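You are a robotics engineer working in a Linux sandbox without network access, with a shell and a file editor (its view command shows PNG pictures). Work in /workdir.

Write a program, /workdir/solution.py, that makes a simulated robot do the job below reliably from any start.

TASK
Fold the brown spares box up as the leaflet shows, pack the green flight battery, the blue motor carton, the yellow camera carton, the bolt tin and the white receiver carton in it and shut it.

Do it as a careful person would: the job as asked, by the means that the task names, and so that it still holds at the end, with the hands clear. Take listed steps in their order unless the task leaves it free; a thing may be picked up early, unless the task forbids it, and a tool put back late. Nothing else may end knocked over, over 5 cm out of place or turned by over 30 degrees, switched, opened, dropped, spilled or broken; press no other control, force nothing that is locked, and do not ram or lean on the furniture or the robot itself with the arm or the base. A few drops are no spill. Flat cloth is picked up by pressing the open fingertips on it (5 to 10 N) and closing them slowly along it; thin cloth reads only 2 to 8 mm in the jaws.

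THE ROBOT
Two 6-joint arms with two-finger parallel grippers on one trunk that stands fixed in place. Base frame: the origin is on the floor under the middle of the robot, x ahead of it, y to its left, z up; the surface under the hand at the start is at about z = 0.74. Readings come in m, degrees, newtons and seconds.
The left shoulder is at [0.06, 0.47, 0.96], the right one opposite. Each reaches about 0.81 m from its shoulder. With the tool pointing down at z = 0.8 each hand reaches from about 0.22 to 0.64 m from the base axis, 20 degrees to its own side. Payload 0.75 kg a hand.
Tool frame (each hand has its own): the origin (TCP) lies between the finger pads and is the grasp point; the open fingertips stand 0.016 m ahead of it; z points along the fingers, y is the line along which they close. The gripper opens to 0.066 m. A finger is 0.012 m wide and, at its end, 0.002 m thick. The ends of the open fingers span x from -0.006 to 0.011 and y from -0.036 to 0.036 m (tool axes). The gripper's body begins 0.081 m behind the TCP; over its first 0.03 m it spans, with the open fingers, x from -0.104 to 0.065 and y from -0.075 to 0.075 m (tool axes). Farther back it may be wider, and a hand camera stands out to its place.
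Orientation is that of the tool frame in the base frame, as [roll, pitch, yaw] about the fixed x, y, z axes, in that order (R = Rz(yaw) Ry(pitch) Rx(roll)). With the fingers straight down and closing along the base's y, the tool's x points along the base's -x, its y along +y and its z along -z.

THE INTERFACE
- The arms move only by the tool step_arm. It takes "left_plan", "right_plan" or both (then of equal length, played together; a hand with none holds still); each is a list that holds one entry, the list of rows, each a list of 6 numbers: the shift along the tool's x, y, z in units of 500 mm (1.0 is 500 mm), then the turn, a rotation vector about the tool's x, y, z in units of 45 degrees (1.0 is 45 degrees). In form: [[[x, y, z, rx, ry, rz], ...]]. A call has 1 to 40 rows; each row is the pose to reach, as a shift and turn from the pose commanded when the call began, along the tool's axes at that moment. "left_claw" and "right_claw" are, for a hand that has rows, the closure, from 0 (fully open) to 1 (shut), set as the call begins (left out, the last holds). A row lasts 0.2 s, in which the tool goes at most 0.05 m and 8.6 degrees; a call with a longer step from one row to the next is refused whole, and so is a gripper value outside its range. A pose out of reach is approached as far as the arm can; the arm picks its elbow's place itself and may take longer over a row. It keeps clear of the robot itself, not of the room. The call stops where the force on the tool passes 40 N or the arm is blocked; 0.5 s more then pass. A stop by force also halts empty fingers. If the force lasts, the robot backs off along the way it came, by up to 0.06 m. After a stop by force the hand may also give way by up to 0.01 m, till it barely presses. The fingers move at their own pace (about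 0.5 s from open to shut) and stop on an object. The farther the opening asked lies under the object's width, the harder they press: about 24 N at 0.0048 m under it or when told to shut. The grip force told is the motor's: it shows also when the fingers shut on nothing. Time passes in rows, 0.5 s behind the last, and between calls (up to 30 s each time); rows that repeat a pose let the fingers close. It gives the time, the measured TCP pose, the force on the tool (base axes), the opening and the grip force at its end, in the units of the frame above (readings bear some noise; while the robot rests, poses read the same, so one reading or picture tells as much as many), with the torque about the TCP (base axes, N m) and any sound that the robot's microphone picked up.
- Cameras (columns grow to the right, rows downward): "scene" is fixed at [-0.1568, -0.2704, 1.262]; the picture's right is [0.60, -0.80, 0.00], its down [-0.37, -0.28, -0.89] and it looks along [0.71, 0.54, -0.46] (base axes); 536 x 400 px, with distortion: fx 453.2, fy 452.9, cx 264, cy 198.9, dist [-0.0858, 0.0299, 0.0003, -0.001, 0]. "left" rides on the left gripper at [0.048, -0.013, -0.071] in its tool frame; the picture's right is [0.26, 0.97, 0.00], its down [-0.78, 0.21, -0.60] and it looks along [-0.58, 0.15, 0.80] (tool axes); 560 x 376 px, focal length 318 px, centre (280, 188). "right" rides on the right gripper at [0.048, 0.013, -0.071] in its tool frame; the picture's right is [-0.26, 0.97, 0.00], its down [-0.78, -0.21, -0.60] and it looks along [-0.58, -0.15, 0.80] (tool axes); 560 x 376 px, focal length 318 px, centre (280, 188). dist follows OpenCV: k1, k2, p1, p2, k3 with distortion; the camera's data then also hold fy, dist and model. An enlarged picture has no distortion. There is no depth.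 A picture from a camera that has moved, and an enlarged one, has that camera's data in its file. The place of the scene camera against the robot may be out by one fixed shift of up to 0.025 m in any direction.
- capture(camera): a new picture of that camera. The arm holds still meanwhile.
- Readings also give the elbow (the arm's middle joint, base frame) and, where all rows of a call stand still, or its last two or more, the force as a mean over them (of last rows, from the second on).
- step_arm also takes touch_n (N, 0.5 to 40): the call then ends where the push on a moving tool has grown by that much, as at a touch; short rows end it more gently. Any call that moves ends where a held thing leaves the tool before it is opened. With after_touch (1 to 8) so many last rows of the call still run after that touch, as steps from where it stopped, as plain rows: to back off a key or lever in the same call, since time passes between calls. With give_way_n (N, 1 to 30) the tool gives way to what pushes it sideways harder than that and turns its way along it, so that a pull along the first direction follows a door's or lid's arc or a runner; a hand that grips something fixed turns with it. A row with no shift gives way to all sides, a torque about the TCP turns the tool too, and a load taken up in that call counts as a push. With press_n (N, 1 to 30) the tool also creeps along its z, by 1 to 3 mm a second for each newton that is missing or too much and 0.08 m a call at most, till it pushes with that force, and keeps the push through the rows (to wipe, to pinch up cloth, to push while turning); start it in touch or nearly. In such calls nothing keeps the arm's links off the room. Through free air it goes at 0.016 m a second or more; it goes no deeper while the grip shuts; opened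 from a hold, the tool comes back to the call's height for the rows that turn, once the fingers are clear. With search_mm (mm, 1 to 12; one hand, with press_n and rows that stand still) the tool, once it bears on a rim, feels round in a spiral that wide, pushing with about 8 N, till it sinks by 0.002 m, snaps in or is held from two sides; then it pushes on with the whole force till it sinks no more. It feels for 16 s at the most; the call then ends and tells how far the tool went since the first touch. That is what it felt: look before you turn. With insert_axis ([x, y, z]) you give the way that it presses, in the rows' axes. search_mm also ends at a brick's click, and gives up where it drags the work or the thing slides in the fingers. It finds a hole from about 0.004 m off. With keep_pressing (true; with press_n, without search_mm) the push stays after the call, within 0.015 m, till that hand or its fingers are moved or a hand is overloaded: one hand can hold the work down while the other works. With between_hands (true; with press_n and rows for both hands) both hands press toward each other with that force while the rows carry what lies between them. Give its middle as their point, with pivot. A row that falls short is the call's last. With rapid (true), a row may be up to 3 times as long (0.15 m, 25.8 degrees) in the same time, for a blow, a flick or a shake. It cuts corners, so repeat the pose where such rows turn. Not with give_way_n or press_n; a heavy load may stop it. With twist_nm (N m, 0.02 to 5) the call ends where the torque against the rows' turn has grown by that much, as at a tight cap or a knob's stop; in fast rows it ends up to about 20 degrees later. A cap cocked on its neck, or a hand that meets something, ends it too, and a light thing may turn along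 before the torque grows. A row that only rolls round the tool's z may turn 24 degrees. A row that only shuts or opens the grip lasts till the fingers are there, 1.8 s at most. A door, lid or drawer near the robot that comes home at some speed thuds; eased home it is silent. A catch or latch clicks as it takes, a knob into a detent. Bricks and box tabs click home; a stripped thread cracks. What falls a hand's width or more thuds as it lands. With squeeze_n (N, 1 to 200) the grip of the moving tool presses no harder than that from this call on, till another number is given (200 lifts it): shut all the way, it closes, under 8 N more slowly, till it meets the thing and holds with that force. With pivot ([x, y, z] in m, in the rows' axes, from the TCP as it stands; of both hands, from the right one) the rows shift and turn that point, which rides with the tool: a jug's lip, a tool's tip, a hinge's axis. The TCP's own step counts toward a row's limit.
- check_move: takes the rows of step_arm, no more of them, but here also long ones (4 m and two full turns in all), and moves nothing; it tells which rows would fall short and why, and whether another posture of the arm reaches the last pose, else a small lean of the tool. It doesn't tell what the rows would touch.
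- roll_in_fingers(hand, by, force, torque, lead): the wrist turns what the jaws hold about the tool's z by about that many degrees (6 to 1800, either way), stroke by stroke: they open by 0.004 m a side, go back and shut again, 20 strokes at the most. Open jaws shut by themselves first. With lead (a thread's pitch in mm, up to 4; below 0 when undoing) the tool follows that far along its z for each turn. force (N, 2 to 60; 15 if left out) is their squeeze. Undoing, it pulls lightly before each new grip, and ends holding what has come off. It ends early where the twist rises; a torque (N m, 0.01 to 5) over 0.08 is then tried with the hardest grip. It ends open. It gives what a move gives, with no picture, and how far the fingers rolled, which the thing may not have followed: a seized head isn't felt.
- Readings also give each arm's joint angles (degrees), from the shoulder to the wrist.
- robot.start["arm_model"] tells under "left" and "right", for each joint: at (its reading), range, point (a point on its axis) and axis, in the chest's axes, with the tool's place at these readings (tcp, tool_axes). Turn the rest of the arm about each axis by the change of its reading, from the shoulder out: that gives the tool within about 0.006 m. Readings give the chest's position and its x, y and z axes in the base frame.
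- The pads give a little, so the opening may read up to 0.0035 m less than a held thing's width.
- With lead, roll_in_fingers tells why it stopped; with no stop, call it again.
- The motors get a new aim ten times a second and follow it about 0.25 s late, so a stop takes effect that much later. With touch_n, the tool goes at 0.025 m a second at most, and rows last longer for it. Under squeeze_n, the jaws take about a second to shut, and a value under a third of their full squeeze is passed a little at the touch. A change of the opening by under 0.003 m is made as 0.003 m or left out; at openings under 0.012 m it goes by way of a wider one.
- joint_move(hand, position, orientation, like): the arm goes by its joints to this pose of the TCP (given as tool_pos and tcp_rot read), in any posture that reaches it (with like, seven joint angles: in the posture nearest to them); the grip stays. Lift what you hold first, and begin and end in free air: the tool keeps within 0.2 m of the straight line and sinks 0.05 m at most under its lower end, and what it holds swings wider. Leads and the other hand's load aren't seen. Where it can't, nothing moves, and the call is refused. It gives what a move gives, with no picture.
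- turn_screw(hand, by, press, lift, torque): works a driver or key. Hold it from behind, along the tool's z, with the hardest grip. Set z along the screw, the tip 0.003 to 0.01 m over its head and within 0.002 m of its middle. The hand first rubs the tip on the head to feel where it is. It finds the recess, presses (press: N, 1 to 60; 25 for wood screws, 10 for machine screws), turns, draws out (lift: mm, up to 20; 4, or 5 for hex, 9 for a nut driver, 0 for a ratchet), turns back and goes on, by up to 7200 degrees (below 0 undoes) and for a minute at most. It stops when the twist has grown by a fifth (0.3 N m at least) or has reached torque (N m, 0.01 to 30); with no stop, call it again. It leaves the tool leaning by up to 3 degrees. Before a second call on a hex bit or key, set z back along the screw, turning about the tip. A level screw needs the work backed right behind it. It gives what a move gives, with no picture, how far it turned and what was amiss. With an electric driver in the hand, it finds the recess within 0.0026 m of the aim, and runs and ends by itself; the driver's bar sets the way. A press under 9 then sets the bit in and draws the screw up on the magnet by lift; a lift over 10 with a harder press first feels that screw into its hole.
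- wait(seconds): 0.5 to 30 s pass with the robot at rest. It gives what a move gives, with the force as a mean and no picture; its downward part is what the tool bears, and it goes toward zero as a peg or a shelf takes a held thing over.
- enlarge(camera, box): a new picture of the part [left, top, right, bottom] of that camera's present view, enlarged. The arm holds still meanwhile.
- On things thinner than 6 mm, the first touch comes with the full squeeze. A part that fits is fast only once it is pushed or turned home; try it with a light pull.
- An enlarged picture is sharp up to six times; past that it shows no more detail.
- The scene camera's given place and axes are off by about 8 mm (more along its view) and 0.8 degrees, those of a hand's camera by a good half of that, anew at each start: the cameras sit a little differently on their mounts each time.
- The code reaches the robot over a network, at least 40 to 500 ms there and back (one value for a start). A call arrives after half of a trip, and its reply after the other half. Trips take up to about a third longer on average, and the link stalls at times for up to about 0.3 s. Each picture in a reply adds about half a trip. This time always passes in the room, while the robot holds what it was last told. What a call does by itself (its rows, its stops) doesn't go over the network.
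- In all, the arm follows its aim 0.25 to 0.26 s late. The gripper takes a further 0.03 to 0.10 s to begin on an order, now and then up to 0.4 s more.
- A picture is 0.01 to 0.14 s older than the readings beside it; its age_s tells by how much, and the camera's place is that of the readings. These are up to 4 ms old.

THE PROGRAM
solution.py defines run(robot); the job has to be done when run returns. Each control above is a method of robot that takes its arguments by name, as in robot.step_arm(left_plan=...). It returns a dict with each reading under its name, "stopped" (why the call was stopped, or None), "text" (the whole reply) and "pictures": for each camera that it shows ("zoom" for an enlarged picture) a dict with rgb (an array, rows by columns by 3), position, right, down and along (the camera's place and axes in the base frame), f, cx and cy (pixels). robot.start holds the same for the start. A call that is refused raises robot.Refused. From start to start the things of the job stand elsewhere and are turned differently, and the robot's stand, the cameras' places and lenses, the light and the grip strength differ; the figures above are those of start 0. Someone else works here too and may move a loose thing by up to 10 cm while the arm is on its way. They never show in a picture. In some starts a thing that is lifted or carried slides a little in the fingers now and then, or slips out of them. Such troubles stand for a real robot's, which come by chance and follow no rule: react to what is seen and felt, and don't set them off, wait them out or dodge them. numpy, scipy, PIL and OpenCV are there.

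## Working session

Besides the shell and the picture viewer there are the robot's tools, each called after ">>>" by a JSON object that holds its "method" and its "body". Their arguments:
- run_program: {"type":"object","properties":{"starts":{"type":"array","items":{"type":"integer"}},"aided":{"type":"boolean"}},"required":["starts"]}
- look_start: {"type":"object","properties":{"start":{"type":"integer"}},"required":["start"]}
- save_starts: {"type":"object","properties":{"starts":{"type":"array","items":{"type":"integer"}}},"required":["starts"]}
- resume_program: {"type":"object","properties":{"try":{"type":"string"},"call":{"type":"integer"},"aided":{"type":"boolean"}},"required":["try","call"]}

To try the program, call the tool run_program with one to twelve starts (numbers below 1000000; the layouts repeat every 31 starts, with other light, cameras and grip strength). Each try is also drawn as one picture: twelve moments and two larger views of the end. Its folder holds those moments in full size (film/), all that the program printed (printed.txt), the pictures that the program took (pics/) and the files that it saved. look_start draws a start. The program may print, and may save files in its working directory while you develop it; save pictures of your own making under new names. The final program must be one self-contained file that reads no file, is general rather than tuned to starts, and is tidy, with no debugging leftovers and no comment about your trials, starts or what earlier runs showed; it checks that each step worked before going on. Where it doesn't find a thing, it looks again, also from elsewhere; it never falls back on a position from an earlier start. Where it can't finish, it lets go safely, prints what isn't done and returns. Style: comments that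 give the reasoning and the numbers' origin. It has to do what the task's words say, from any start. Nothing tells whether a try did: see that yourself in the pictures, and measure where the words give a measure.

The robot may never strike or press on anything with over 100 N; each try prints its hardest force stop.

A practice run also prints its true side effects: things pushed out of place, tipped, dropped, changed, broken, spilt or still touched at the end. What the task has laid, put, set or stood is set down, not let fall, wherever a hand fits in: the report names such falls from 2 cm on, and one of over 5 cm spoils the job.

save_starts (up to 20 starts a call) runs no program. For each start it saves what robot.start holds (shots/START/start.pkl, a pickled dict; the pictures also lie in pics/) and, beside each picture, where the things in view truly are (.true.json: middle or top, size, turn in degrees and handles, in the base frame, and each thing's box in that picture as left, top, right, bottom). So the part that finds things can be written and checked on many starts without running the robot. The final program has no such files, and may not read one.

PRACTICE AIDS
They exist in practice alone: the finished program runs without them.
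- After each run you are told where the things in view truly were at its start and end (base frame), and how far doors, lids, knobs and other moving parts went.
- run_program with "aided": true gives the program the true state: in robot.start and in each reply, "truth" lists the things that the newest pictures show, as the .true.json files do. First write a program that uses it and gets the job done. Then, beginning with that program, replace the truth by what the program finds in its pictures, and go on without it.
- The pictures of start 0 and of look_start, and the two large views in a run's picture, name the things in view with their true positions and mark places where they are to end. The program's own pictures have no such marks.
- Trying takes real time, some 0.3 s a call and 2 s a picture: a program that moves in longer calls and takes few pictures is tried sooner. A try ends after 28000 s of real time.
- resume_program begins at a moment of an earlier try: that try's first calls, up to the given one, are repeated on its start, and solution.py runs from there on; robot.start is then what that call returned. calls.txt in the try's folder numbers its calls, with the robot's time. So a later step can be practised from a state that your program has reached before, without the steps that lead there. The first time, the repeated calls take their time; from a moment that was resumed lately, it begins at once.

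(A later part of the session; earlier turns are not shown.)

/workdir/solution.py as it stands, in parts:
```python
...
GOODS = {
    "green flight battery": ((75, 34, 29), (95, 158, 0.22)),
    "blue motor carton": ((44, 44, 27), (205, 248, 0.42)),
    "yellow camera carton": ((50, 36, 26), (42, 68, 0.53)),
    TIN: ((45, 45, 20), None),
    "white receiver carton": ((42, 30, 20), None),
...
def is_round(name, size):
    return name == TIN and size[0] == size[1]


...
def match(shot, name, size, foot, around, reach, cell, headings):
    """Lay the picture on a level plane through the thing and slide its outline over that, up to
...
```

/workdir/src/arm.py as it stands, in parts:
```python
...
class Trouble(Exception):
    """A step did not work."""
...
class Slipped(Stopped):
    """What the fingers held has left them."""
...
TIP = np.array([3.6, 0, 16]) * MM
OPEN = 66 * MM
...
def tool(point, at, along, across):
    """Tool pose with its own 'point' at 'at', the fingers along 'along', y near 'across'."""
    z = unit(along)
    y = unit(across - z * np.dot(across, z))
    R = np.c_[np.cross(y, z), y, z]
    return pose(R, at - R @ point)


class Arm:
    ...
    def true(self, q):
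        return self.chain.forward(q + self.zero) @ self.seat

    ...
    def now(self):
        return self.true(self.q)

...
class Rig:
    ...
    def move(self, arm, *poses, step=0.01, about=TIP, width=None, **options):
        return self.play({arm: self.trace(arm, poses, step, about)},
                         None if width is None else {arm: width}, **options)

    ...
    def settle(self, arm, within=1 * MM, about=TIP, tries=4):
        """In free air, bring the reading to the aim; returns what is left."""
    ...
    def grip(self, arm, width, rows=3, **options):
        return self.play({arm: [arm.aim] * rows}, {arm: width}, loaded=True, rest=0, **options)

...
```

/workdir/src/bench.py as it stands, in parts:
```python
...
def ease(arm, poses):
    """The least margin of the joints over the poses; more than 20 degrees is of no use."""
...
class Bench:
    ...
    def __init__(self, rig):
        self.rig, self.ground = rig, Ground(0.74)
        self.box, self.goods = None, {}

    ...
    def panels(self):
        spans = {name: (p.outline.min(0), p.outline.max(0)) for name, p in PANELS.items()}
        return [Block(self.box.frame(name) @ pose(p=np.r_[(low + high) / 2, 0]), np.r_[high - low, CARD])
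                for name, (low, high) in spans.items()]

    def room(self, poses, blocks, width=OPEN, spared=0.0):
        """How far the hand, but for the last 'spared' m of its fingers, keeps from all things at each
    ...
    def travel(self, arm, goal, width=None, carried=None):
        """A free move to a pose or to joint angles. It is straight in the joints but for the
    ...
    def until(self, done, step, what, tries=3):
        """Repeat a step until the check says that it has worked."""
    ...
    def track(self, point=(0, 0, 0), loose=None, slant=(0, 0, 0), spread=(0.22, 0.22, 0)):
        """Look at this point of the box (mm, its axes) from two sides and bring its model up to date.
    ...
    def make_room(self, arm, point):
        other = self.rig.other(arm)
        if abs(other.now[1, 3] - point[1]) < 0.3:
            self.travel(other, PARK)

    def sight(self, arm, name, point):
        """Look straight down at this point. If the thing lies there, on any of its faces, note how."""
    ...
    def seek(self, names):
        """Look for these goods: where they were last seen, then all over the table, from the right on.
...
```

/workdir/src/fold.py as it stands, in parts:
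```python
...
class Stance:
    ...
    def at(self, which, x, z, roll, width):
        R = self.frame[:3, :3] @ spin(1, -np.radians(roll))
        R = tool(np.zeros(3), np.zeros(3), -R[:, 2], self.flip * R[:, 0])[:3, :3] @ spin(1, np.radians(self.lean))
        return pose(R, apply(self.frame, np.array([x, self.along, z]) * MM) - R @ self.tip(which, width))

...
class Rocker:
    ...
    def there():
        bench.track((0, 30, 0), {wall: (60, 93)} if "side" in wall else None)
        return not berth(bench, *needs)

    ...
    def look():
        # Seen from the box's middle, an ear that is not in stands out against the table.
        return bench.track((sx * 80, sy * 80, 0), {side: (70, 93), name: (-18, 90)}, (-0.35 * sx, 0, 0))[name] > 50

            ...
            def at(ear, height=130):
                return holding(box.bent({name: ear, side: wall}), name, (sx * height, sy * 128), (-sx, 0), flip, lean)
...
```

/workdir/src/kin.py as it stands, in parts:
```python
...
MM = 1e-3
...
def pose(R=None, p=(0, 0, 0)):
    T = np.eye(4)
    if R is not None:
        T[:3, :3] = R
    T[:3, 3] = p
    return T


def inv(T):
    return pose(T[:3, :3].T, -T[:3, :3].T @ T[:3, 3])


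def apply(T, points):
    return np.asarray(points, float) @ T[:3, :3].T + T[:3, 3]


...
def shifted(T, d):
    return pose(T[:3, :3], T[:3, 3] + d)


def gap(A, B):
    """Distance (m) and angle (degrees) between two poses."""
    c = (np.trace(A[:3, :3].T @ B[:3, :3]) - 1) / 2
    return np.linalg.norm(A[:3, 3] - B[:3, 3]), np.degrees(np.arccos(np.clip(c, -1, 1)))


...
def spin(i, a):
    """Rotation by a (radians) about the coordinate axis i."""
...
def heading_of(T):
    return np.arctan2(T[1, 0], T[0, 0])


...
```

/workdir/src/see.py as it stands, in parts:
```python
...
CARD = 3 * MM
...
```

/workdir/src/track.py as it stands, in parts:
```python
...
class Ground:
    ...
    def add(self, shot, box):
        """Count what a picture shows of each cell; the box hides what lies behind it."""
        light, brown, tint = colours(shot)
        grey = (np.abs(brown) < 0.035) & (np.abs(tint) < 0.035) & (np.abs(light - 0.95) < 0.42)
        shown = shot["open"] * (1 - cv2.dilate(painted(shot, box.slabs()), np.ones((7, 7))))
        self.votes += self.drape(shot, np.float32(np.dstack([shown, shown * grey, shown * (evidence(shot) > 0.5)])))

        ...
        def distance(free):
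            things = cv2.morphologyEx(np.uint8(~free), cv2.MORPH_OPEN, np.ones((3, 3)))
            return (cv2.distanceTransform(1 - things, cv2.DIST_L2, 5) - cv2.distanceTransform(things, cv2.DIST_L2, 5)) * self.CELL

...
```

```bash
cd /workdir && cat src/pack.py src/shut.py exp/dev.py exp/e44.py exp/e47.py; cat exp/e38.py
```

```text
from fold import *
# ---------------------------------------------------------------- packing

def hand_points(width):
    """Points on the hand's skin (tool axes), about 7 mm apart on the fingers."""
    points = []
    for d in range(0, 85, 7):
        inner, outer = width / MM / 2 + 0.095 * d, width / MM / 2 + min(1.3 + 0.43 * d, 30)
        xs = np.linspace(max(-1.4 - 0.35 * d, -28), 8.6 + 0.2 * d, 2 + d // 14)
        points += [(x, k * y, 16 - d) for x in xs for y in (inner, outer) for k in (-1, 1)]
    for xs, half, z in (((-22, 0, 22), 77, -74), ((48, 65), 35, -62), ((-104, -80, -55), 25, -94)):  # rail, cameras
        points += [(x, y, z - dz) for x in xs for y in np.linspace(-half, half, 9) for dz in (0, 30)]
    return np.array(points) * MM


class Block:
    """Something box-shaped that stands on its 'place'."""

    def __init__(self, place, size):
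        self.place, self.size = place, np.array(size, float)

    def distance(self, points):
        d = np.abs(apply(inv(self.place), points) - self.size * Z / 2) - self.size / 2
        return np.linalg.norm(np.maximum(d, 0), axis=-1) + np.minimum(d.max(-1), 0)


def panel_blocks(box):
    blocks = []
    for name, panel in PANELS.items():
        low, high = panel.outline.min(0), panel.outline.max(0)
        blocks.append(Block(box.frame(name) @ pose(p=np.r_[(low + high) / 2, 0]), np.r_[high - low, CARD]))
    return blocks


def room(T, width, blocks, table):
    """How far the hand keeps from the blocks, and all but its tips from the table."""
    points = apply(T, hand_points(width))
    return min([b.distance(points).min() for b in blocks] + [points[24:, 2].min() - table])


# Length, width and height (mm) as the pictures show them, and the place in the box: two rows that
# leave room for the open fingers, the wings and the flap.
GOODS = {
    "green flight battery": ((75, 34, 29), (-32, -37)),
    "blue motor carton": ((44, 44, 27), (46, -33)),
    "yellow camera carton": ((50, 36, 26), (-54, 40)),
    "bolt tin": ((45, 45, 20), (6, 36)),
    "white receiver carton": ((42, 30, 20), (59, 38)),
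}


class Grip:
    """Jaws on a thing: 'turn' 0 closes across its width, and 'lean' tips the hand about the jaws' line."""

    def __init__(self, size, turn, lean):
        R = spin(2, np.radians(turn))
        self.width = size[0] if turn % 180 == 90 else size[1]
        self.pose = tool(TIP, Z * max(size[2] - 17 * MM, 7 * MM), R @ spin(1, np.radians(lean)) @ -Z, R @ Y)
        self.lean, self.turn = lean, turn


def grips(size, is_round=False):
    turns = range(0, 360, 30) if is_round else range(0, 360, 90 if size[0] < 53 * MM else 180)
    return [Grip(size, turn, lean) for turn in turns for lean in (0, 10, -10, 20, -20, 30, -30, 40, -40)]


def grip_ease(arm, grip, place, blocks, table, spare):
    T = place @ grip.pose
    score = min(ease(arm, [T, shifted(T, Z * 0.05)]), 10)
    if score > -5:
        score += min(room(T, grip.width + spare, blocks, table) / MM, 6) * 3
    return score - abs(grip.lean) / 5


def travel(rig, arm, T, blocks, width=None, clear=0.035):
    """A free move to T, straight in the joints but for the shoulder, which lifts the hand over the blocks."""
    q0, q1 = arm.aim, arm.solve(T)
    if q1 is None:
        raise Trouble(f"the {arm.side} hand does not reach {T[:3, 3].round(3)}")
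    t = np.linspace(0, 1, 25)[:, None]
    bump = np.minimum(1, 6 * np.minimum(t, 1 - t))
    for lift in np.radians(range(0, 45, 4)):
        path = q0 + t * (q1 - q0) - bump * lift * np.eye(6)[1]
        rooms = np.array([room(arm.true(q), OPEN, blocks, 0) for q in path])
        if np.all(rooms > np.minimum(clear, np.minimum(rooms[0] + 0.1 * t[:, 0], rooms[-1] + 0.1 * (1 - t[:, 0])) - 0.004)):
            break
    rows = []
    for a, b in zip(path[[0, 4, 20]], path[[4, 20, 24]]):
        n = int(max(np.divide(gap(arm.true(a), arm.true(b)), (0.032, 7)))) + 1
        rows += [a + (b - a) * (k + 1) / n for k in range(n)]
    rig.play({arm: rows}, None if width is None else {arm: width})


def pick(rig, arm, grip, place, blocks):
    T = place @ grip.pose
    over = shifted(T, Z * 0.05)
    travel(rig, arm, over, blocks, width=min(grip.width + 22 * MM, OPEN))
    rig.move(arm, shifted(T, Z * 0.03), T, step=0.02)
    rig.grip(arm, 0, rows=4, squeeze_n=14)
    rig.move(arm, over, step=0.02, rest=0)


def put(rig, arm, grip, place, blocks, rise):
    T = place @ grip.pose
    over = shifted(T, Z * rise)
    travel(rig, arm, over, blocks, clear=0.055)
    rig.move(arm, shifted(T, Z * 0.008), step=0.02)
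    rig.move(arm, shifted(T, -Z * 0.001), step=0.005)
    rig.grip(arm, grip.width + 12 * MM, rows=2, squeeze_n=200)
    rig.move(arm, over, step=0.025, rest=0)
from pack import *
# ---------------------------------------------------------------- shutting

def on_lid(box, st, wall, lid, along, flap=0.0):
    """The point of the outer face that lies 'along' mm beyond the flap's crease, as the stance counts."""
    frame = box.bent({"back wall": wall, "lid": lid, "lid flap": flap}).frame("lid flap" if along > 0 else "lid")
    return apply(inv(st.frame) @ frame, np.array([0, 315.5 + along, 0]) * MM)[::2] / MM


def sweep_keys(box, st):
    wall, lid = box.angle["back wall"], box.angle["lid"]
    keys = []
    for a in np.linspace(wall, 90 - lid, 6):
        roll = 12 * (90 - lid - a) / (90 - lid - wall)
        x, z = on_lid(box, st, a, lid, 0)
        keys.append((st.INNER, x + 22 * np.sin(np.radians(roll)), z - 22 * np.cos(np.radians(roll)), roll, 66))
    keys += [(st.INNER, *on_lid(box, st, 90, a, -19), roll, 66) for a, roll in ((10, 0), (20, 5), (30, 10), (40, 15), (50, 20), (57, 22))]
    keys += [(st.INNER, *on_lid(box, st, 90, 59, -40), 8, 66)]
    first = keys[0]
    return [(st.INNER, first[1] - 30, first[2] + 90, 12, 66), (st.INNER, first[1] - 22, first[2], 12, 66)] + keys


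def tuck_keys(box, st):
    keys = []
    for wall, lid, flap, a, b in ((89, 61, 68, 40, 36), (88, 64, 80, 40, 35), (87, 67, 92, 39, 34), (86, 70, 104, 38, 33), (85, 74, 112, 38, 32),
                                  (85, 78, 110, 38, 31), (85, 81, 107, 38, 30), (85, 84, 104, 38, 29)):
        rear, front = on_lid(box, st, wall, lid, -a), on_lid(box, st, wall, lid, b, flap)
        dx, dz = front - rear
        keys.append((st.INNER, *rear, np.degrees(np.arctan2(dz, dx)), min(np.hypot(dx, dz), 66)))
    return keys
from fold import *
import os, pickle, sys, time, traceback
np.set_printoptions(precision=1,suppress=True,linewidth=200)
LOG=open('log.txt','w'); DET=open('detail.txt','w')
_print=print
def say(*a): _print(*a,file=LOG,flush=True); det(*a)
def det(*a): _print(*a,file=DET,flush=True)
KNOWN={}; CUR={}
class Spy:
    def __init__(s,robot,n=0): s.r=robot; s.n=n; s.start=robot.start; s.Refused=robot.Refused; s.t=0; s.note(robot.start); CUR['spy']=s
    def note(s,r):
        s.last=r; s.t=r.get('time',s.t)
        if r.get('truth'): s.truth={t['name'].replace('brown spares box','').strip():t for t in r['truth']}; KNOWN.update(s.truth)
    def __getattr__(s,name):
        def f(**k):
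            s.n+=1; r=getattr(s.r,name)(**k); s.note(r)
            if r.get('stopped'): (det if 'left the tool' in r['stopped'] else say)('   STOP',s.n,r['stopped'][:90])
            for l in r['text'].split('\n'):
                if any(w in l for w in ('sound','click','thud','heard','short','slid')): say('   TXT',s.n,l[:160])
            if name=='step_arm' and 'bench' in CUR and 'corr' in CUR and CUR['bench'].box is not None: step_note(s,r,k)
            return r
        return f
def angles(T=None): return ' '.join(f"{short(n)}={t['now']:.0f}" for n,t in sorted((T or CUR['spy'].truth).items()) if 'now' in t and abs(t['now'])>1.5)
def step_note(s,r,k):
    b=CUR['bench']; side='left' if 'left_plan' in k else 'right'; a=getattr(b.rig,side); a.read(r); B=CUR['corr']@true_place(); t=KNOWN['']
    T=inv(B)@a.now
    if T[2,3]<.12: det(f"    {s.n} {s.t:.0f}s {side[0]} {sys._getframe(4).f_code.co_name}<{sys._getframe(5).f_code.co_name} tips {apply(T,finger(1,a.width))*1000} {apply(T,finger(-1,a.width))*1000} w={a.width*1000:.1f} g={r[side+'_grip_force']:.0f} F={(B[:3,:3].T@a.force).round()} | {angles()} @{t['centre'][0]*1000:.0f},{t['centre'][1]*1000:.0f},{t['centre'][2]*1000-740:.0f},{t['yaw']:.0f}")
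def checkpoint(name,bench):
    spy=bench.rig.robot; bench.rig.robot=None
    import __main__
    for c in (Bench,Rig,Arm,Chain,Ground,Box,Block): c.__module__='__main__'; setattr(__main__,c.__name__,c)
    pickle.dump(dict(n=spy.n,bench=bench,known=KNOWN,corr=CUR.get('corr')),open(f'ck_{name}.pkl','wb')); bench.rig.robot=spy; say(f'CK {name} {spy.n} {spy.t:.0f}s')
def restore(robot,path):
    import __main__
    for c in (Bench,Rig,Arm,Chain,Ground,Box,Block): setattr(__main__,c.__name__,c)
    d=pickle.load(open(path,'rb')); KNOWN.update(d['known']); CUR['corr']=d['corr']; CUR['bench']=b=d['bench']; b.box=Box(b.box.place,b.box.angle); b.rig.robot=Spy(robot,d['n']); b.rig.robot.truth=KNOWN; return b
def true_place(): b=KNOWN['']; return on_table(*b['centre'][:2],np.radians(b['yaw']),0.74)
def snap(rig,name,P,w=70):
    c=CUR.get('scene') or rig.look(); CUR['scene']=c; u=pixels(c,apply(inv(camera_pose(c)),P)); H,W=400,536
    x=int(np.clip(u[0]-w,0,W-2*w)); y=int(np.clip(u[1]-w*.75,0,H-1.5*w))
    z=rig.call('enlarge',camera='scene',box=[x,y,x+2*w,y+int(1.5*w)])['pictures']['zoom']
    cv2.imwrite(f's_{rig.robot.n:03d}_{name}.png',z['rgb'][:,:,::-1])
def short(n): return ''.join(w[0] for w in n.split()).upper()
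def save_map(bench,name='map.png'):
    g=bench.ground; im=np.zeros(g.SHAPE+(3,),np.uint8); im[...,1]=np.clip(g.to_things*2500,0,200)*(g.to_things>0)+50*(g.to_things>0); im[...,2]=200*(g.to_tall<0); im[...,0]=255*g.board
    for s in bench.box.slabs():
        c=np.int32((s[:,1::-1]-g.LOW[::-1])/g.CELL); cv2.polylines(im,[cv2.convexHull(c)],True,(255,255,255))
    cv2.imwrite(name,im[::-1,::-1])
def wrap(owner,name,after):
    f=owner[name] if isinstance(owner,dict) else getattr(owner,name)
    def g(*a,**k):
        r=f(*a,**k); after(r,*a,**k); return r
    owner.__setitem__(name,g) if isinstance(owner,dict) else setattr(owner,name,g)
def _refit(r,box,shots,loose):
    share,b=r; s=CUR['spy']; D=inv(CUR['corr']@true_place())@b.place
    f=f'rf_{s.n:04d}.pkl'
    if not os.path.exists(f): pickle.dump(dict(shots=[dict(cam={k:shot[k] for k in ('f','cx','cy')},png=cv2.imencode('.png',shot['rgb'][:,:,::-1])[1].tobytes(),pose=shot['pose'],open=np.packbits(shot['open'])) for shot in shots],place=box.place,angle=box.angle,loose=loose,true=CUR['corr']@true_place(),ang={n:t['now'] for n,t in KNOWN.items() if 'now' in t}),open(f,'wb'))
    CUR.setdefault('shares',[]).append(share)
def _track(r,bench,point=None,loose=None,*a,**k):
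    b=bench.box; s=CUR['spy']; D=inv(CUR['corr']@true_place())@b.place; share=CUR.pop('shares'); loose=loose or {}
    say(f"  {s.n} {s.t:.0f}s fit {max(share[-6:]):.2f}{'*%d'%len(share) if len(share)>1 else ''} e {D[0,3]*1000:.0f},{D[1,3]*1000:.0f},{np.degrees(heading_of(D)):.1f} @{b.place[0,3]*1000:.0f},{b.place[1,3]*1000:.0f},{np.degrees(heading_of(b.place))%360:.0f}",*[f"{short(n)} {b.angle[n]:.0f}/{KNOWN.get(n,{}).get('now',-99):.0f}"+('' if n in s.truth else '?') for n in loose])
def _spot(r,shot,name,*a):
    share,b=r; t=KNOWN.get(name); s=CUR['spy']; e=''
    if b is not None and t and 'corr' in CUR: e=f"e {(b.place[:3,3]-apply(CUR['corr'],[*t['centre'][:2],t['foot_top_z'][0]]))*1000} {(np.degrees(heading_of(b.place))-t['yaw']+45)%90-45:.0f} @{np.multiply(t['centre'],1000).round()}"
    (say if sys._getframe(2).f_code.co_name!='seek' else det)(f"  {s.n} {s.t:.0f}s spot {name.split()[0]} {share:.2f} {e}")
def _calibrate(r,*a): CUR['corr']=r[0]@inv(true_place()); say('cal',list(r[1].values()),round(r[2],2),(r[0]-true_place())[:3,3]*1000)
def hook():
    G=globals(); wrap(G,'refit',_refit); wrap(G,'spot',_spot); wrap(Bench,'track',_track); wrap(G,'calibrate',_calibrate)
    wrap(Bench,'best',lambda r,b,arm,o,what,*a: (say if r[1]<3 else det)('  best',what,round(r[1]),*((r[0].flip,r[0].lean,r[0].along) if isinstance(r[0],Stance) else ())))
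    G['print']=lambda *a,**k: _print(*a,**k) if k else say('  PRINT',*[str(x)[:110] for x in a])
    wrap(Bench,'withdraw',lambda r,b,arm: say('  WITHDRAW',arm.side,repr(sys.exc_info()[1])))
def begin(robot):
    hook(); CUR['bench']=b=Bench(Rig(Spy(robot))); return b
def guarded(f):
    def run(robot):
        try: f(robot)
        except Exception: say('FAILED',traceback.format_exc()[-700:])
    return run
def resume(robot,*paths):
    """the checkpoint among these whose arms stand where the robot's do"""
    import __main__,glob
    for c in (Bench,Rig,Arm,Chain,Ground,Box,Block): setattr(__main__,c.__name__,c)
    def far(p):
        d=pickle.load(open(p,'rb')); return sum(np.linalg.norm(a.reading[:3,3]-robot.start[a.side+'_tool_pos']) for a in d['bench'].rig.arms)
    p=min((f for q in paths for f in glob.glob('/workdir/runs/'+q)),key=far); say('resume',p[14:],round(far(p)*1000,1)); b=restore(robot,p); hook(); return b
from dev import *
@guarded
def run(robot):
    bench=begin(robot); survey(bench); save_map(bench); checkpoint('cal',bench)
    def rating(name):
        try: return stance(bench,name,ROCKING,(0,25,-25))[1]
        except Trouble: return -99
    first,second=sorted(('left side','right side'),key=lambda n:-rating(n))
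    crease(bench,first); checkpoint('s1',bench)
    slide(bench,first,.33,[(x,-235) for x in (-70,0,70)]+[(-165,0),(165,0)],second)
    crease(bench,second); checkpoint('s2',bench)
    for n in ('left front ear','right front ear'): fold_ear(bench,n)
    crease(bench,'inner wall'); checkpoint('i',bench)
    pin(bench); raise_front(bench); bench.track((0,-70,0),{'front wall':(0,100),'inner wall':(30,110)}); checkpoint('u',bench)
    say(roll_over(bench)); bench.track((0,-70,0),{'front wall':(30,100)}); say(angles()); checkpoint('f',bench)
    for n in ('left back ear','right back ear'): fold_ear(bench,n)
    unpin(bench); checkpoint('b',bench)
    for n in ('right lid wing','left lid wing','lid flap'):
        slide(bench,'front wall',.42,[(-60,-140),(60,-140),(-155,245),(155,245),(0,385)],n); crease(bench,n)
    checkpoint('w',bench)
from dev import *
@guarded
def run(robot):
    bench=resume(robot,'079_*/ck_i.pkl')
    pin(bench); raise_front(bench); bench.track((0,-70,0),{'front wall':(0,100),'wall top':(30,110)}); checkpoint('u',bench)
    ok=roll_over(bench); say(ok,angles()); bench.track((0,-70,0),{'front wall':(30,100)});  checkpoint('f',bench)
    if not ok: return
    for n in ('left back ear','right back ear'): fold_ear(bench,n)
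    unpin(bench); checkpoint('b',bench)
    for n in ('right lid wing','left lid wing','lid flap'):
        slide(bench,'front wall',.42,[(-60,-140),(60,-140),(-155,245),(155,245),(0,385)],n); crease(bench,n)
    checkpoint('w',bench)
from dev import *
def run(robot):
    rig,x=restore(robot,'/workdir/runs/063_start6/ck_k.pkl'); CUR['corr']=x['corr']; rig.scene=x['scene']; L,R=rig.arms
    rig.look(R); tz=(CUR['corr']@on_table(.4,0,0,.74))[2,3]
    for name,(size,spot) in GOODS.items():
      for _ in range(5):
        rig.call('capture',camera='scene')
        box=box_true(rig); it=item_true(name); others=[item_true(n) for n in GOODS if n!=name]+panel_blocks(box); rnd=name=='bolt tin'
        goal=box.place@on_table(spot[0]*MM,spot[1]*MM,np.pi/2*(name[0]=='w'),CARD)
        G=grips(it.size,rnd); c=[grip_ease(L,g,goal,others,tz,.012) for g in G]
        if rnd: opts=[(min(c[k],grip_ease(L,g,pose(spin(2,t),it.place[:3,3]),others,tz,.02)),k,t) for k,g in enumerate(G) if c[k]>max(c)-6 for t in np.radians(range(0,360,30))]
        else: opts=[(min(c[k],grip_ease(L,g,it.place,others,tz,.02)),k,None) for k,g in enumerate(G)]
        s,k,t=max(opts,key=lambda o:o[0])
        if s>8:
            pick(rig,L,G[k],it.place if t is None else pose(spin(2,t),it.place[:3,3]),others)
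            if L.width>.02:
                put(rig,L,G[k],shifted(goal,Z*.002),others,.09); rig.look(L); irep(rig,name); break
            rig.swing(L,PARK,width=OPEN); continue
        a=[grip_ease(R,g,it.place,others,tz,.02) for g in G]
        best=None
        for yaw in range(0,360,30):
            mid=on_table(.37,.02,np.radians(yaw),tz)
            i=max((min(a[k],grip_ease(R,g,mid,others,tz,.012))-30*(apply(mid@g.pose,-Z*.2)[0]<.3),k) for k,g in enumerate(G) if a[k]>max(a)-6)
            j=max((min(c[k],grip_ease(L,g,mid,others,tz,.02)),k) for k,g in enumerate(G) if c[k]>max(c)-6)
            s=min(i[0],j[0])+.1*(i[0]+j[0])
            if best is None or s>best[0]: best=(s,mid,G[i[1]],G[j[1]],yaw,i[0],j[0])
        s,mid,gr,gl,*info=best
        pick(rig,R,gr,shifted(it.place,Z*.004),others); put(rig,R,gr,shifted(mid,Z*.004),others,.05); rig.swing(R,PARK)
    checkpoint('p',rig,**x)
```

```bash
cd /workdir && ls runs/081_start24 | head -40; ls runs/081_start24/film; cat b lg dt dt2 sub.py; tail -30 runs/081_start24/log.txt; cat exp/e37.py; ls exp src_old1
```

```text
calls.txt
ck_b.pkl
ck_f.pkl
ck_u.pkl
ck_w.pkl
detail.txt
film
film.png
log.txt
pics
printed.txt
rf_0316.pkl
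rf_0346.pkl
rf_0350.pkl
rf_0361.pkl
rf_0365.pkl
rf_0376.pkl
rf_0389.pkl
rf_0393.pkl
rf_0414.pkl
rf_0433.pkl
rf_0443.pkl
rf_0447.pkl
rf_0471.pkl
rf_0485.pkl
rf_0502.pkl
rf_0512.pkl
rf_0516.pkl
rf_0538.pkl
rf_0552.pkl
rf_0569.pkl
solution.py
00_573s.png
01_604s.png
02_637s.png
03_672s.png
04_708s.png
05_748s.png
06_834s.png
07_880s.png
08_927s.png
09_977s.png
10_1029s.png
11_1062s.png
#!/bin/bash
cd /workdir; python3 build.py $(cat parts.txt) exp/dev.py "$@"; python3 -c "import ast;ast.parse(open('solution.py').read())"
#!/bin/bash
# lg run start [from] [to]
sed 's/np.float64//g; s/  */ /g; s/stopped in //; s/the force on the tool passed its limit at//; s/(the readings.*//' /workdir/runs/$1_start$2/log.txt | cut -c1-${W:-150} | sed -n "${3:-1},${4:-\$}p"
#!/bin/bash
# dt run start [pattern]
grep -E "${3:-.}" /workdir/runs/$1_start$2/detail.txt | sed 's/  */ /g; s/\[ /[/g; s/ \]/]/g; s/move<//; s/tips //; s/stopped in //; s/the force on the tool passed its limit at//; s/(the readings.*//' | cut -c1-${W:-170}
#!/bin/bash
# compact detail: dt2 run start [pattern]
W=260 /workdir/dt $1 $2 "${3:-.}" | grep -v -E "bear|__init__|swing|leave |best| r play" | sed -E 's/\[-?[0-9.]+ (-?[0-9.]+) (-?[0-9.]+)\] \[-?[0-9.]+ (-?[0-9.]+) (-?[0-9.]+)\] w/(\1 \2) (\3 \4) w/; s/ @.*//; s/\. / /g; s/\.\]/]/' | cut -c1-${W:-140}
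def sub(f,a,b):
    s=open(f).read(); assert s.count(a)==1,(f,a,s.count(a)); open(f,'w').write(s.replace(a,b))
def cut(f,a,b,new):
    s=open(f).read(); i=s.index(a); j=s.index(b,i) if b else len(s); open(f,'w').write(s[:i]+new+s[j:])
  346 662s fit 1.30 e 1,-3,-0.5 @403,246,180 FW 91/90?
CK f 346 662s
  350 666s fit 0.92 e -1,-2,-0.4 @405,245,180 LS 90/89 LBE -7/-7
  361 694s fit 0.98 e -1,-1,-0.4 @405,246,180 LS 90/89 LBE 90/78
  365 700s fit 0.96 e -2,1,-0.6 @406,244,180 RS 89/89 RBE -5/-6
  376 729s fit 0.98 e -0,-1,-1.0 @406,245,179 RS 91/90 RBE 78/80
CK b 379 736s
  389 758s fit 0.94 e 1,-1,-0.9 @419,341,178
  393 764s fit 0.91 e -1,-0,-0.7 @421,340,178
  best work at the right lid wing -9 1 0 -25
  414 795s fit 0.83*6 e -2,-1,-0.8 @423,338,178 RLW 26/23
  best work at the right lid wing -9 1 0 -25
  433 829s fit 0.89 e -2,-1,-0.8 @425,336,178 RLW 69/69
  443 851s fit 0.88 e 1,-1,-0.2 @411,341,172
  447 859s fit 1.00 e -1,-1,-0.0 @413,340,172
  best work at the left lid wing -6 1 0 25
  471 895s fit 0.94 e -3,1,-0.4 @409,343,171 LLW 16/16
  best work at the left lid wing -4 1 0 25
  485 918s fit 0.97 e -3,1,-0.9 @408,344,170 LLW 39/40
  best work at the left lid wing -3 1 0 25
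  502 946s fit 1.03 e -3,1,-0.2 @407,345,170 LLW 69/70
  512 971s fit 0.94 e 1,-0,-0.4 @407,341,174
  516 977s fit 0.99 e -1,0,-0.3 @409,340,174
  best work at the lid flap -1 -1 0 -25
  538 1009s fit 0.98 e -1,-1,-0.4 @410,343,174 LF 19/21
  best work at the lid flap 0 -1 0 -25
  552 1032s fit 0.95 e -2,-1,-0.4 @411,344,174 LF 43/43
  best work at the lid flap 0 -1 0 -25
  569 1061s fit 0.95 e -1,-1,-0.4 @412,343,174 LF 72/72
CK w 569 1061s
from dev import *
def run(robot):
    rig,x=restore(robot,'/workdir/runs/064_start6/ck_p.pkl'); CUR['corr']=x['corr']; rig.scene=x['scene']; L,R=rig.arms
    rig.call('capture',camera='scene'); box=box_true(rig); fr=box.crease('front wall'); st=Stance(L,fr,1,0)
    keys=sweep_keys(box,st); tuck=tuck_keys(box,st)
    st,e=best_stance([L],fr,keys+tuck,leans=(0,10,-10)); say(e,st.flip,st.lean)
    P=box.place[:3,3]+[0,0,.06]
    rig.swing(L,L.solve(st.at(*keys[0])),width=OPEN); rig.move(L,st.at(*keys[1]),step=.02); rig.call('capture',camera='scene')
    for i,k in enumerate(keys[2:]):
        rig.move(L,st.at(*k),step=.012,rest=0)
        if i in (0,5,11,12): note(rig,L,f'{i}')
    checkpoint('sw',rig,**x)
    for i,k in enumerate(tuck):
        rig.move(L,st.at(*k),step=.004,rest=0,width=k[4]*MM,squeeze_n=7,about=st.tip(-1,k[4])); note(rig,L,f't{i} {np.array(k[1:])}')
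        if i in (4,7): snap(rig,'t',P,70)
    k=(-1,*k[1:3],3,66); rig.move(L,st.at(*k),step=.004,rest=0,width=OPEN,squeeze_n=200); note(rig,L,'open')
    for a in (83,86,89,90.5):
        rig.move(L,st.at(-1,*on_lid(box,st,90,a,-40),3,66),step=.004,rest=1); note(rig,L,f'p{a}')
    snap(rig,'p',P,70)
    rig.move(L,shifted(L.goal,Z*.02),shifted(L.goal,Z*.17),step=.02); report(rig,'closed',pic=True); snap(rig,'end',P,70)
    rig.call('wait',seconds=10); report(rig,'closed',pic=True)
exp:
blank_old.py
dev.py
dev_old.py
e1.py
e10.py
e11.py
e12.py
e13.py
e14.py
e15.py
e16.py
e17.py
e18.py
e19.py
e2.py
e20.py
e21.py
e22.py
e23.py
e24.py
e25.py
e26.py
e27.py
e28.py
e29.py
e3.py
e30.py
e31.py
e32.py
e33.py
e34.py
e35.py
e36.py
e37.py
e38.py
e39.py
e4.py
e40.py
e41.py
e42.py
e43.py
e44.py
e45.py
e46.py
e47.py
e5.py
e6.py
e7.py
e8.py
e9.py
kin_old.py
o1.py
o2.py
o3.py
o4.py
o5.py
o6.py
o7.py
o8.py
off.py
rectall.py
t1.py

src_old1:
arm.py
blank.py
box.py
fold.py
fold_last.py
kin.py
pack.py
see.py
shut.py
survey.py
track.py
```

View /workdir/runs/081_start24/film.png

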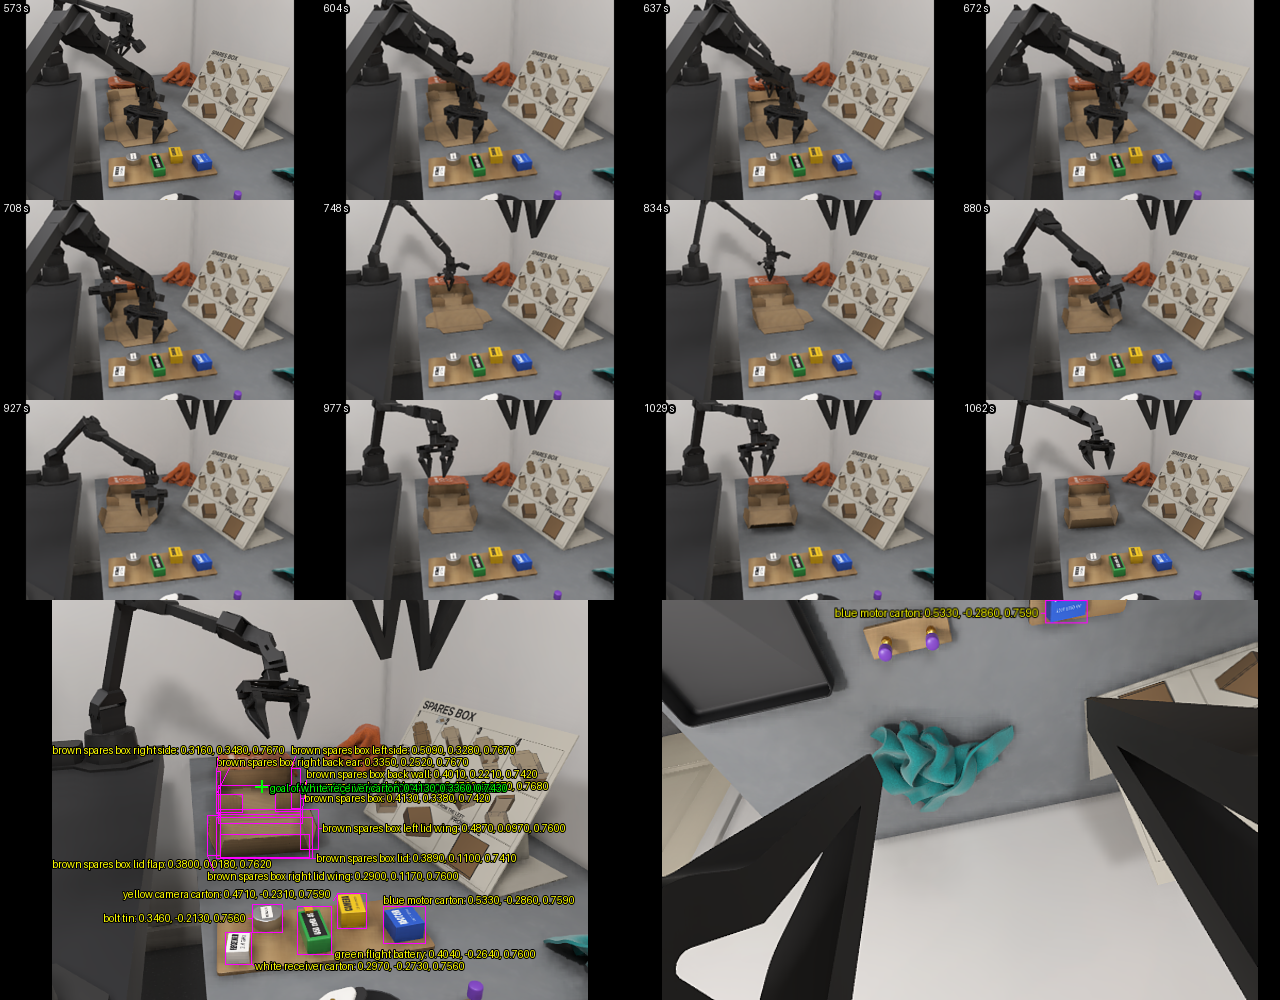

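```bash
cd /workdir && grep -n "def raise_back" -A32 src_old1/fold_last.py; ls runs/ | tail -30; cat runs/066_start6/log.txt | cut -c1-190
```

```text
313:def raise_back(rig, arm, box):
314-    """Tip the box over its back hinge while the table holds the lid."""
315-    pivot, axis = box.crease("back wall")[:3, 3], box.place[:3, 0]
316-
317-    def poses(flip, lean):
318-        st = Stance(arm, box.crease("front wall"), flip, lean)
319-        held = st.at(0, -3.2, 16, 0, 30)
320-        return [st.at(0, -3.2, 75, 0, 30)] + [shifted(hinge(pivot, axis, -a) @ held, Z * 3 * MM * min(a, 1)) for a in range(0, 91, 10)]
321-
322-    score, *way = max((ease(arm, poses(f, a)) - abs(a) / 5, f, a) for f in (1, -1) for a in range(-40, 41, 10))
323-    above, *turn = poses(*way)
324-    rig.swing(arm, arm.solve(above), width=30 * MM)
325-    rig.move(arm, turn[0], step=0.015, rest=0)
326-    rig.grip(arm, 0, rows=4, squeeze_n=200)
327-    note(rig, arm, f"held {score:.0f} {way}")
328-    for part in (turn[1:4], turn[4:7], turn[7:]):
329-        rig.move(arm, *part, step=0.02)
330-        note(rig, arm, "up")
331-    snap(rig, 'up', box.place[:3, 3] + [0, -.1, .05], 130)
332-    rig.move(arm, *turn[-2::-1], step=0.02)
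333-    note(rig, arm, "down")
334-    rig.grip(arm, 30 * MM, rows=1, squeeze_n=200)
335-    rig.move(arm, above, step=0.02, rest=0)
061_start6
062_start6
063_start6
064_start6
065_start6
066_start6
067_start6
068_start1
068_start20
068_start24
068_start26
069_start1
069_start20
069_start24
069_start26
070_start26
071_start26
072_start20
073_start1
073_start20
073_start24
073_start26
074_start24
075_start24
076_start24
077_start24
078_start24
079_start24
080_start24
081_start24
[691 1099s]    t0 [-69.5 118.8  -2.   64.7] w=65.9 err=[ 0.9  0.5 -0.1] tip=[ -0.6 -55.1 119.1]: FW=90 IW=94 LLW=87 LS=89 L=59 LF=69 RFE=90 RLW=87 WT=85 box 426,433,1 -177.0
[692 1100s]    t1 [-68.1 114.7  -8.9  59.5] w=59.3 err=[ 0.7  1.3 -0.2] tip=[ -0.5 -54.4 111.4]: FW=90 IW=94 LLW=87 LS=89 L=62 LF=80 RFE=90 RLW=87 WT=85 box 426,433,1 -177.0
[693 1102s]    t2 [-65.9 111.  -16.1  53. ] w=51.1 err=[ 0.1  2.3 -0.4] tip=[ -0.7 -54.1 104.8]: FW=90 IW=94 LLW=87 LS=89 L=65 LF=92 RFE=90 RLW=87 WT=85 box 425,432,1 -177.0
[694 1104s]    t3 [-63.8 107.2 -23.1  46.2] w=44.9 err=[ 0.4  1.8 -0.3] tip=[ -1.1 -53.   99.3]: FW=90 IW=94 LLW=87 LS=89 L=70 LF=99 RFE=90 RLW=87 WT=85 box 425,431,1 -177.0
[695 1105s]    t4 [-61.9 100.6 -28.2  41.9] w=42.1 err=[1.1 2.7 0.5] tip=[ -1.3 -55.3  92.7]: FW=90 IW=94 LLW=87 LS=89 L=74 LF=99 RFE=90 RLW=87 WT=85 box 426,428,1 -177.0
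[697 1106s]    t5 [-58.8  91.7 -30.2  42.4] w=42.5 err=[ 0.4  1.7 -0.1] tip=[ -0.5 -59.   82.4]: FW=90 IW=94 LLW=87 LS=89 L=77 LF=97 RFE=90 RLW=87 WT=85 box 426,427,1 -177.0
[698 1107s]    t6 [-56.8  84.9 -31.   43.3] w=42.5 err=[0.4 1.3 0.2] tip=[ -0.5 -60.9  75.4]: FW=90 IW=94 LLW=87 LS=89 L=80 LF=95 RFE=90 RLW=87 WT=85 box 426,427,1 -177.0
[699 1108s]    t7 [-55.2  78.  -31.8  44.2] w=42.1 err=[-0.9  0.6 -1.9] tip=[  0.1 -63.4  66.1]: FW=90 IW=94 LLW=88 LS=89 L=83 LF=92 RFE=90 RLW=88 WT=85 box 425,425,1 -177.0
[701 1113s]    open w=65.9 err=[1.9 0.5 0. ] tip=[ -2.3 -69.2  81.3]: FW=89 IW=93 LLW=88 LS=89 L=83 LF=92 RFE=90 RLW=88 WT=86 box 425,433,1 -177.0
[702 1114s]    p83 w=65.9 err=[ 1.  -0.4  0.2] tip=[ -1.4 -72.5  72.1]: FW=89 IW=93 LLW=88 LS=89 L=85 LF=92 RFE=90 RLW=88 WT=86 box 425,433,1 -177.0
[703 1116s]    p86 w=65.9 err=[-0.   0.1 -0.5] tip=[ -0.2 -73.7  64.6]: FW=89 IW=93 LLW=88 LS=89 L=88 LF=91 RFE=90 RLW=88 WT=86 box 425,433,1 -177.0
[704 1117s]    p89 w=65.9 err=[ 0.2 -0.1  0.1] tip=[ -0.4 -73.9  58.2]: FW=89 IW=93 LLW=88 LS=89 L=91 LF=89 RFE=90 RLW=88 WT=86 box 425,433,1 -177.0
[705 1118s]    p90.5 w=65.9 err=[ 0.3  0.1 -0. ] tip=[ -0.6 -74.2  54.5]: FW=89 IW=93 LLW=88 LS=89 L=92 LF=88 RFE=90 RLW=88 WT=86 box 425,433,1 -177.0
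[708 1121s] closed: FW=89 IW=93 LLW=88 LS=89 L=92 LF=88 RFE=90 RLW=88 WT=86 box 425,433,1 -177.0
[711 1132s] closed: FW=89 IW=93 LLW=88 LS=89 L=92 LF=88 RFE=90 RLW=88 WT=86 box 425,433,1 -177.0
```

```bash
cd /workdir && cp src/pack.py src_old1/pack_last.py && cp src/shut.py src_old1/shut_last.py && cat > src/pack.py <<'EOF'
from fold import *
# ---------------------------------------------------------------- packing

# Where the goods go (mm, the box's axes): two rows that leave room for the open fingers, which
# close along y, and 11 mm or more for the wings and the flap.
SPOTS = dict(zip(GOODS, ((-30, -37), (46, -33), (-54, 38), (3, 36), (57, 38))))
SPARE = 16 * MM  # by so much the jaws open wider than a thing


def spot_of(box, name):
    return apply(box.place, np.r_[np.array(SPOTS[name]) * MM, CARD])


def clasp(thing, foot, heading, lean):
    """The tool pose that holds the thing's upper 17 mm when it stands on 'foot'. The jaws close at
    right angles to 'heading', and the hand leans about their line, so that they stay on its faces."""
    R = spin(2, heading)
    return tool(TIP, foot + Z * max(thing.size[2] - 17 * MM, 7 * MM), R @ spin(1, np.radians(lean)) @ -Z, R @ Y)


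def comfort(bench, arm, T, width, blocks):
    """0 for a grip that leaves the joints 8 degrees and the hand 6 mm; a millimetre less counts as 3 degrees."""
    score = min(ease(arm, [shifted(T, Z * 0.06), T]) - 8, 0)
    if score > -20:
        score += 3 * min(bench.room([T, shifted(T, Z * 0.03)], blocks, min(width + SPARE, OPEN)).min() / MM - 6, 0)
    return score


def carries(bench, arm, name, ends):
    """This arm's best way to take the thing to one of the ends (score, foot, heading of the grip):
    its score, the arm, the tool's first and last pose, and the width that it holds."""
    thing, blocks, found = bench.goods[name], bench.blocks(arm, name) + bench.panels(), []
    turns = range(0, 360, 30 if is_round(name, thing.size) else 90)
    for width in {side for side in thing.size[:2] if side < 54 * MM}:
        def best(places, lean):
            poses = [(score, clasp(thing, foot, heading, lean)) for score, foot, heading in places]
            return max(((score + comfort(bench, arm, T, width, blocks), T) for score, T in poses), key=lambda way: way[0])

        starts = [(0, thing.place[:3, 3], heading_of(thing.place) + np.radians(turn))
                  for turn in turns if thing.size[int(turn % 180 != 90)] == width]
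        for lean in range(-40, 41, 10):
            (first, start), (last, end) = best(starts, lean), best(ends, lean)
            found.append((first + last - abs(lean) / 10 - width / 0.03, arm, start, end, width))
    return max(found, key=lambda way: way[0])


def relays(bench, name):
    """Free places between the arms, where the right hand can leave a thing for the left one: on the
    bare table, or where another has stood. Its gripped width lies along x, so both can lean toward it."""
    ground, thing, left = bench.ground, bench.goods[name], bench.rig.left
    radius, blocks = np.hypot(*thing.size[:2]) / 2, bench.blocks(left, name) + bench.panels()
    feet = [np.array([x, y, ground.height]) for x in np.arange(0.36, 0.5, 0.025) for y in np.arange(-0.14, 0.17, 0.02)]
    feet = [foot for foot in feet if ground.at(ground.to_things, foot) > radius] + bench.vacated
    feet = [foot for foot in feet if min(b.distance(foot) for b in blocks[:1] + blocks[3:]) > radius + 0.015]
    ends = []
    for foot in sorted(feet, key=lambda foot: foot[0] + 1.5 * abs(foot[1]))[:14]:
        score = max(comfort(bench, left, clasp(thing, foot, heading, lean), thing.size[1], blocks[:1] + blocks[3:]) - abs(lean) / 10
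                    for heading in (np.pi / 2, -np.pi / 2) for lean in range(-30, 31, 10))
        ends += [(score, foot, heading) for heading in (np.pi / 2, -np.pi / 2)]
    return ends


def next_carry(bench, name):
    """Only the left hand reaches into the box. Where it reaches the thing badly, the right one helps."""
    rig, box = bench.rig, bench.box
    ways = [carries(bench, rig.left, name, [(0, spot_of(box, name), heading_of(box.place) + turn) for turn in (0, np.pi)])]
    if ways[0][0] < -8 and (ends := relays(bench, name)):
        score, *way = carries(bench, rig.right, name, ends)
        ways.append((score - 4, *way))
    score, *way = max(ways, key=lambda way: way[0])
    if score < -45:
        raise Trouble(f"no hand finds a grip on the {name}")
    return way


def pick_up(bench, name, arm, T, width):
    """Take the thing at the pose T, if a last look shows that it is still there."""
    rig, thing = bench.rig, bench.goods[name]
    bench.travel(arm, shifted(T, Z * 0.06), OPEN)
    share, place = match(rig.look(arm), name, thing.size, thing.place[2, 3], thing.place[:3, 3], 0.02, 2 * MM, [heading_of(thing.place)])
    if share < 0.4 or gap(place, thing.place)[0] > 0.011:
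        raise Trouble("it is no longer where it was")
    rig.move(arm, shifted(T, Z * 0.024), step=0.02, width=min(width + SPARE, OPEN), squeeze_n=200)
    rig.settle(arm, 1.5 * MM, tries=2)
    rig.move(arm, T, step=0.008)
    if arm.now[2, 3] > T[2, 3] + 6 * MM:
        raise Trouble("a finger has met something")
    rig.grip(arm, 0, rows=5, squeeze_n=18)
    if abs(arm.width - width + 1 * MM) > 4.5 * MM:
        raise Trouble("it is not between the jaws as planned")
    rig.move(arm, shifted(T, Z * 0.07), step=0.02, rest=0)


def put_down(bench, name, arm, T, width):
    """Set the thing down at the pose T. It may have slid lower in the jaws and then stands sooner,
    but not by as much as another thing or a wall is high."""
    rig = bench.rig
    bench.travel(arm, shifted(T, Z * 0.085), carried=name)
    if arm.width < width - 8 * MM:
        raise Slipped("it has left the jaws")
    rig.move(arm, shifted(T, Z * 0.032), step=0.018)
    rig.settle(arm, 1.5 * MM, tries=1)
    for height in (14, 5, -1):
        rig.move(arm, shifted(T, Z * height * MM), step=0.006, loaded=True)
        left = arm.now[2, 3] - T[2, 3]
        if left > (height + 5) * MM:
            break
    if left > 17 * MM:
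        rig.move(arm, shifted(T, Z * 0.085), step=0.02)
        raise Trouble("something is in its way")
    rig.grip(arm, min(width + 12 * MM, OPEN), rows=2, squeeze_n=200)
    rig.move(arm, shifted(T, Z * 0.075), step=0.02, rest=0)


def carry(bench, name):
    """Take the thing one leg on. True if it was set down in the box."""
    arm = next_carry(bench, name)[0]
    bench.make_room(arm, bench.goods[name].place[:3, 3])
    if not bench.sight(arm, name, bench.goods[name].place[:3, 3]):
        bench.seek([name])
    arm, start, end, width = next_carry(bench, name)
    thing = bench.goods[name]
    bench.make_room(arm, np.minimum(start[:3, 3], end[:3, 3]) if arm is bench.rig.left else end[:3, 3])
    pick_up(bench, name, arm, start, width)
    if thing.place[2, 3] > bench.ground.height and bench.ground.at(bench.ground.board, thing.place[:3, 3]):
        bench.vacated.append(thing.place[:3, 3])
    try:
        put_down(bench, name, arm, end, width)
    except Slipped:
        thing.place = pose(p=np.r_[arm.now[:2, 3], bench.ground.height])
        raise
    except Trouble:
        put_down(bench, name, arm, start, width)
        raise
    thing.place = end @ inv(start) @ thing.place
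    return arm is bench.rig.left


def pack(bench):
    """Put the goods in the box, the nearest first. One that has slipped and fallen in is taken up
    again and set in its place."""
    packed = set()

    def lies_well(name):
        spot = spot_of(bench.box, name)
        return bench.sight(bench.rig.left, name, spot) and np.linalg.norm(bench.goods[name].place[:2, 3] - spot[:2]) < 0.016

    def go():
        if carry(bench, name):
            bench.track()
            if lies_well(name):
                packed.add(name)

    for name in sorted(GOODS, key=lambda name: -bench.goods[name].place[1, 3]):
        bench.until(lambda: name in packed, go, f"pack the {name}", 9)
EOF
sed -i 's/self.box, self.goods = None, {}/self.box, self.goods = None, {}\n        self.vacated = []  # places on the board from which goods were taken/' src/bench.py
ls exp/o*.py; cat exp/o8.py | head -40; ls shots/24; python3 -c "
import json;d=json.load(open([f for f in __import__('glob').glob('shots/24/**/*scene*.true.json',recursive=True)][0]));print(type(d)); print([ (t['name'],t.get('centre'),t.get('size')) for t in (d if isinstance(d,list) else d['things'])])"
```

```text
exp/o1.py
exp/o2.py
exp/o3.py
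exp/o4.py
exp/o5.py
exp/o6.py
exp/o7.py
exp/o8.py
exp/off.py
exec(open('/workdir/exp/off.py').read())
out=[]
for f in ('073_start1/rf_0252','073_start24/rf_0248'):
    d=pickle.load(open(f'/workdir/runs/{f}.pkl','rb')); sh=[]
    for s in d['shots']:
        sh.append(dict(s['cam'],rgb=cv2.imdecode(np.frombuffer(s['png'],np.uint8),1)[:,:,::-1].copy(),pose=s['pose'],open=np.unpackbits(s['open']).reshape(376,560)))
    _,b=refit(Box(d['place'],d['angle']),sh,{})
    for s in sh:
        xs,ys=np.meshgrid(np.arange(-100,100,.2),np.arange(-105,-70,.2)); P=np.dstack([xs,ys,0*xs+3])*MM
        im=sample(s['rgb'],pixels(s,apply(inv(s['pose'])@b.place,P)))[:,:,::-1].copy()
        for y in (-91.5,-85.2): cv2.line(im,(490,int((y+105)*5)),(510,int((y+105)*5)),(0,0,255))
        out.append(im)
cv2.imwrite('/workdir/m0.png',np.vstack(out))
pics
start.pkl
<class 'dict'>
[('brown spares box', [0.415, 0.201, 0.741], [0.193, 0.183, 0.003]), ('green flight battery', [0.404, -0.264, 0.76], [0.075, 0.034, 0.029]), ('brown spares box inside', None, [0.166, 0.146]), ('blue motor carton', [0.533, -0.286, 0.759], [0.044, 0.044, 0.027]), ('yellow camera carton', [0.471, -0.231, 0.759], [0.05, 0.036, 0.026]), ('bolt tin', [0.346, -0.213, 0.756], [0.045, 0.044, 0.02]), ('white receiver carton', [0.297, -0.273, 0.756], [0.042, 0.03, 0.02]), ('picking board', [0.419, -0.253, 0.743], [0.13, 0.3, 0.006]), ('brown spares box lid flap', [0.353, -0.13, 0.741], None), ('brown spares box back wall', [0.393, 0.085, 0.741], None), ('brown spares box right back ear', [0.274, 0.108, 0.741], None), ('brown spares box left lid wing', [0.482, -0.048, 0.741], None), ('brown spares box lid', [0.373, -0.025, 0.741], None), ('brown spares box right side', [0.295, 0.223, 0.741], None), ('brown spares box right lid wing',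 [0.262, -0.007, 0.741], None), ('brown spares box left back ear', [0.513, 0.064, 0.741], None)]
```

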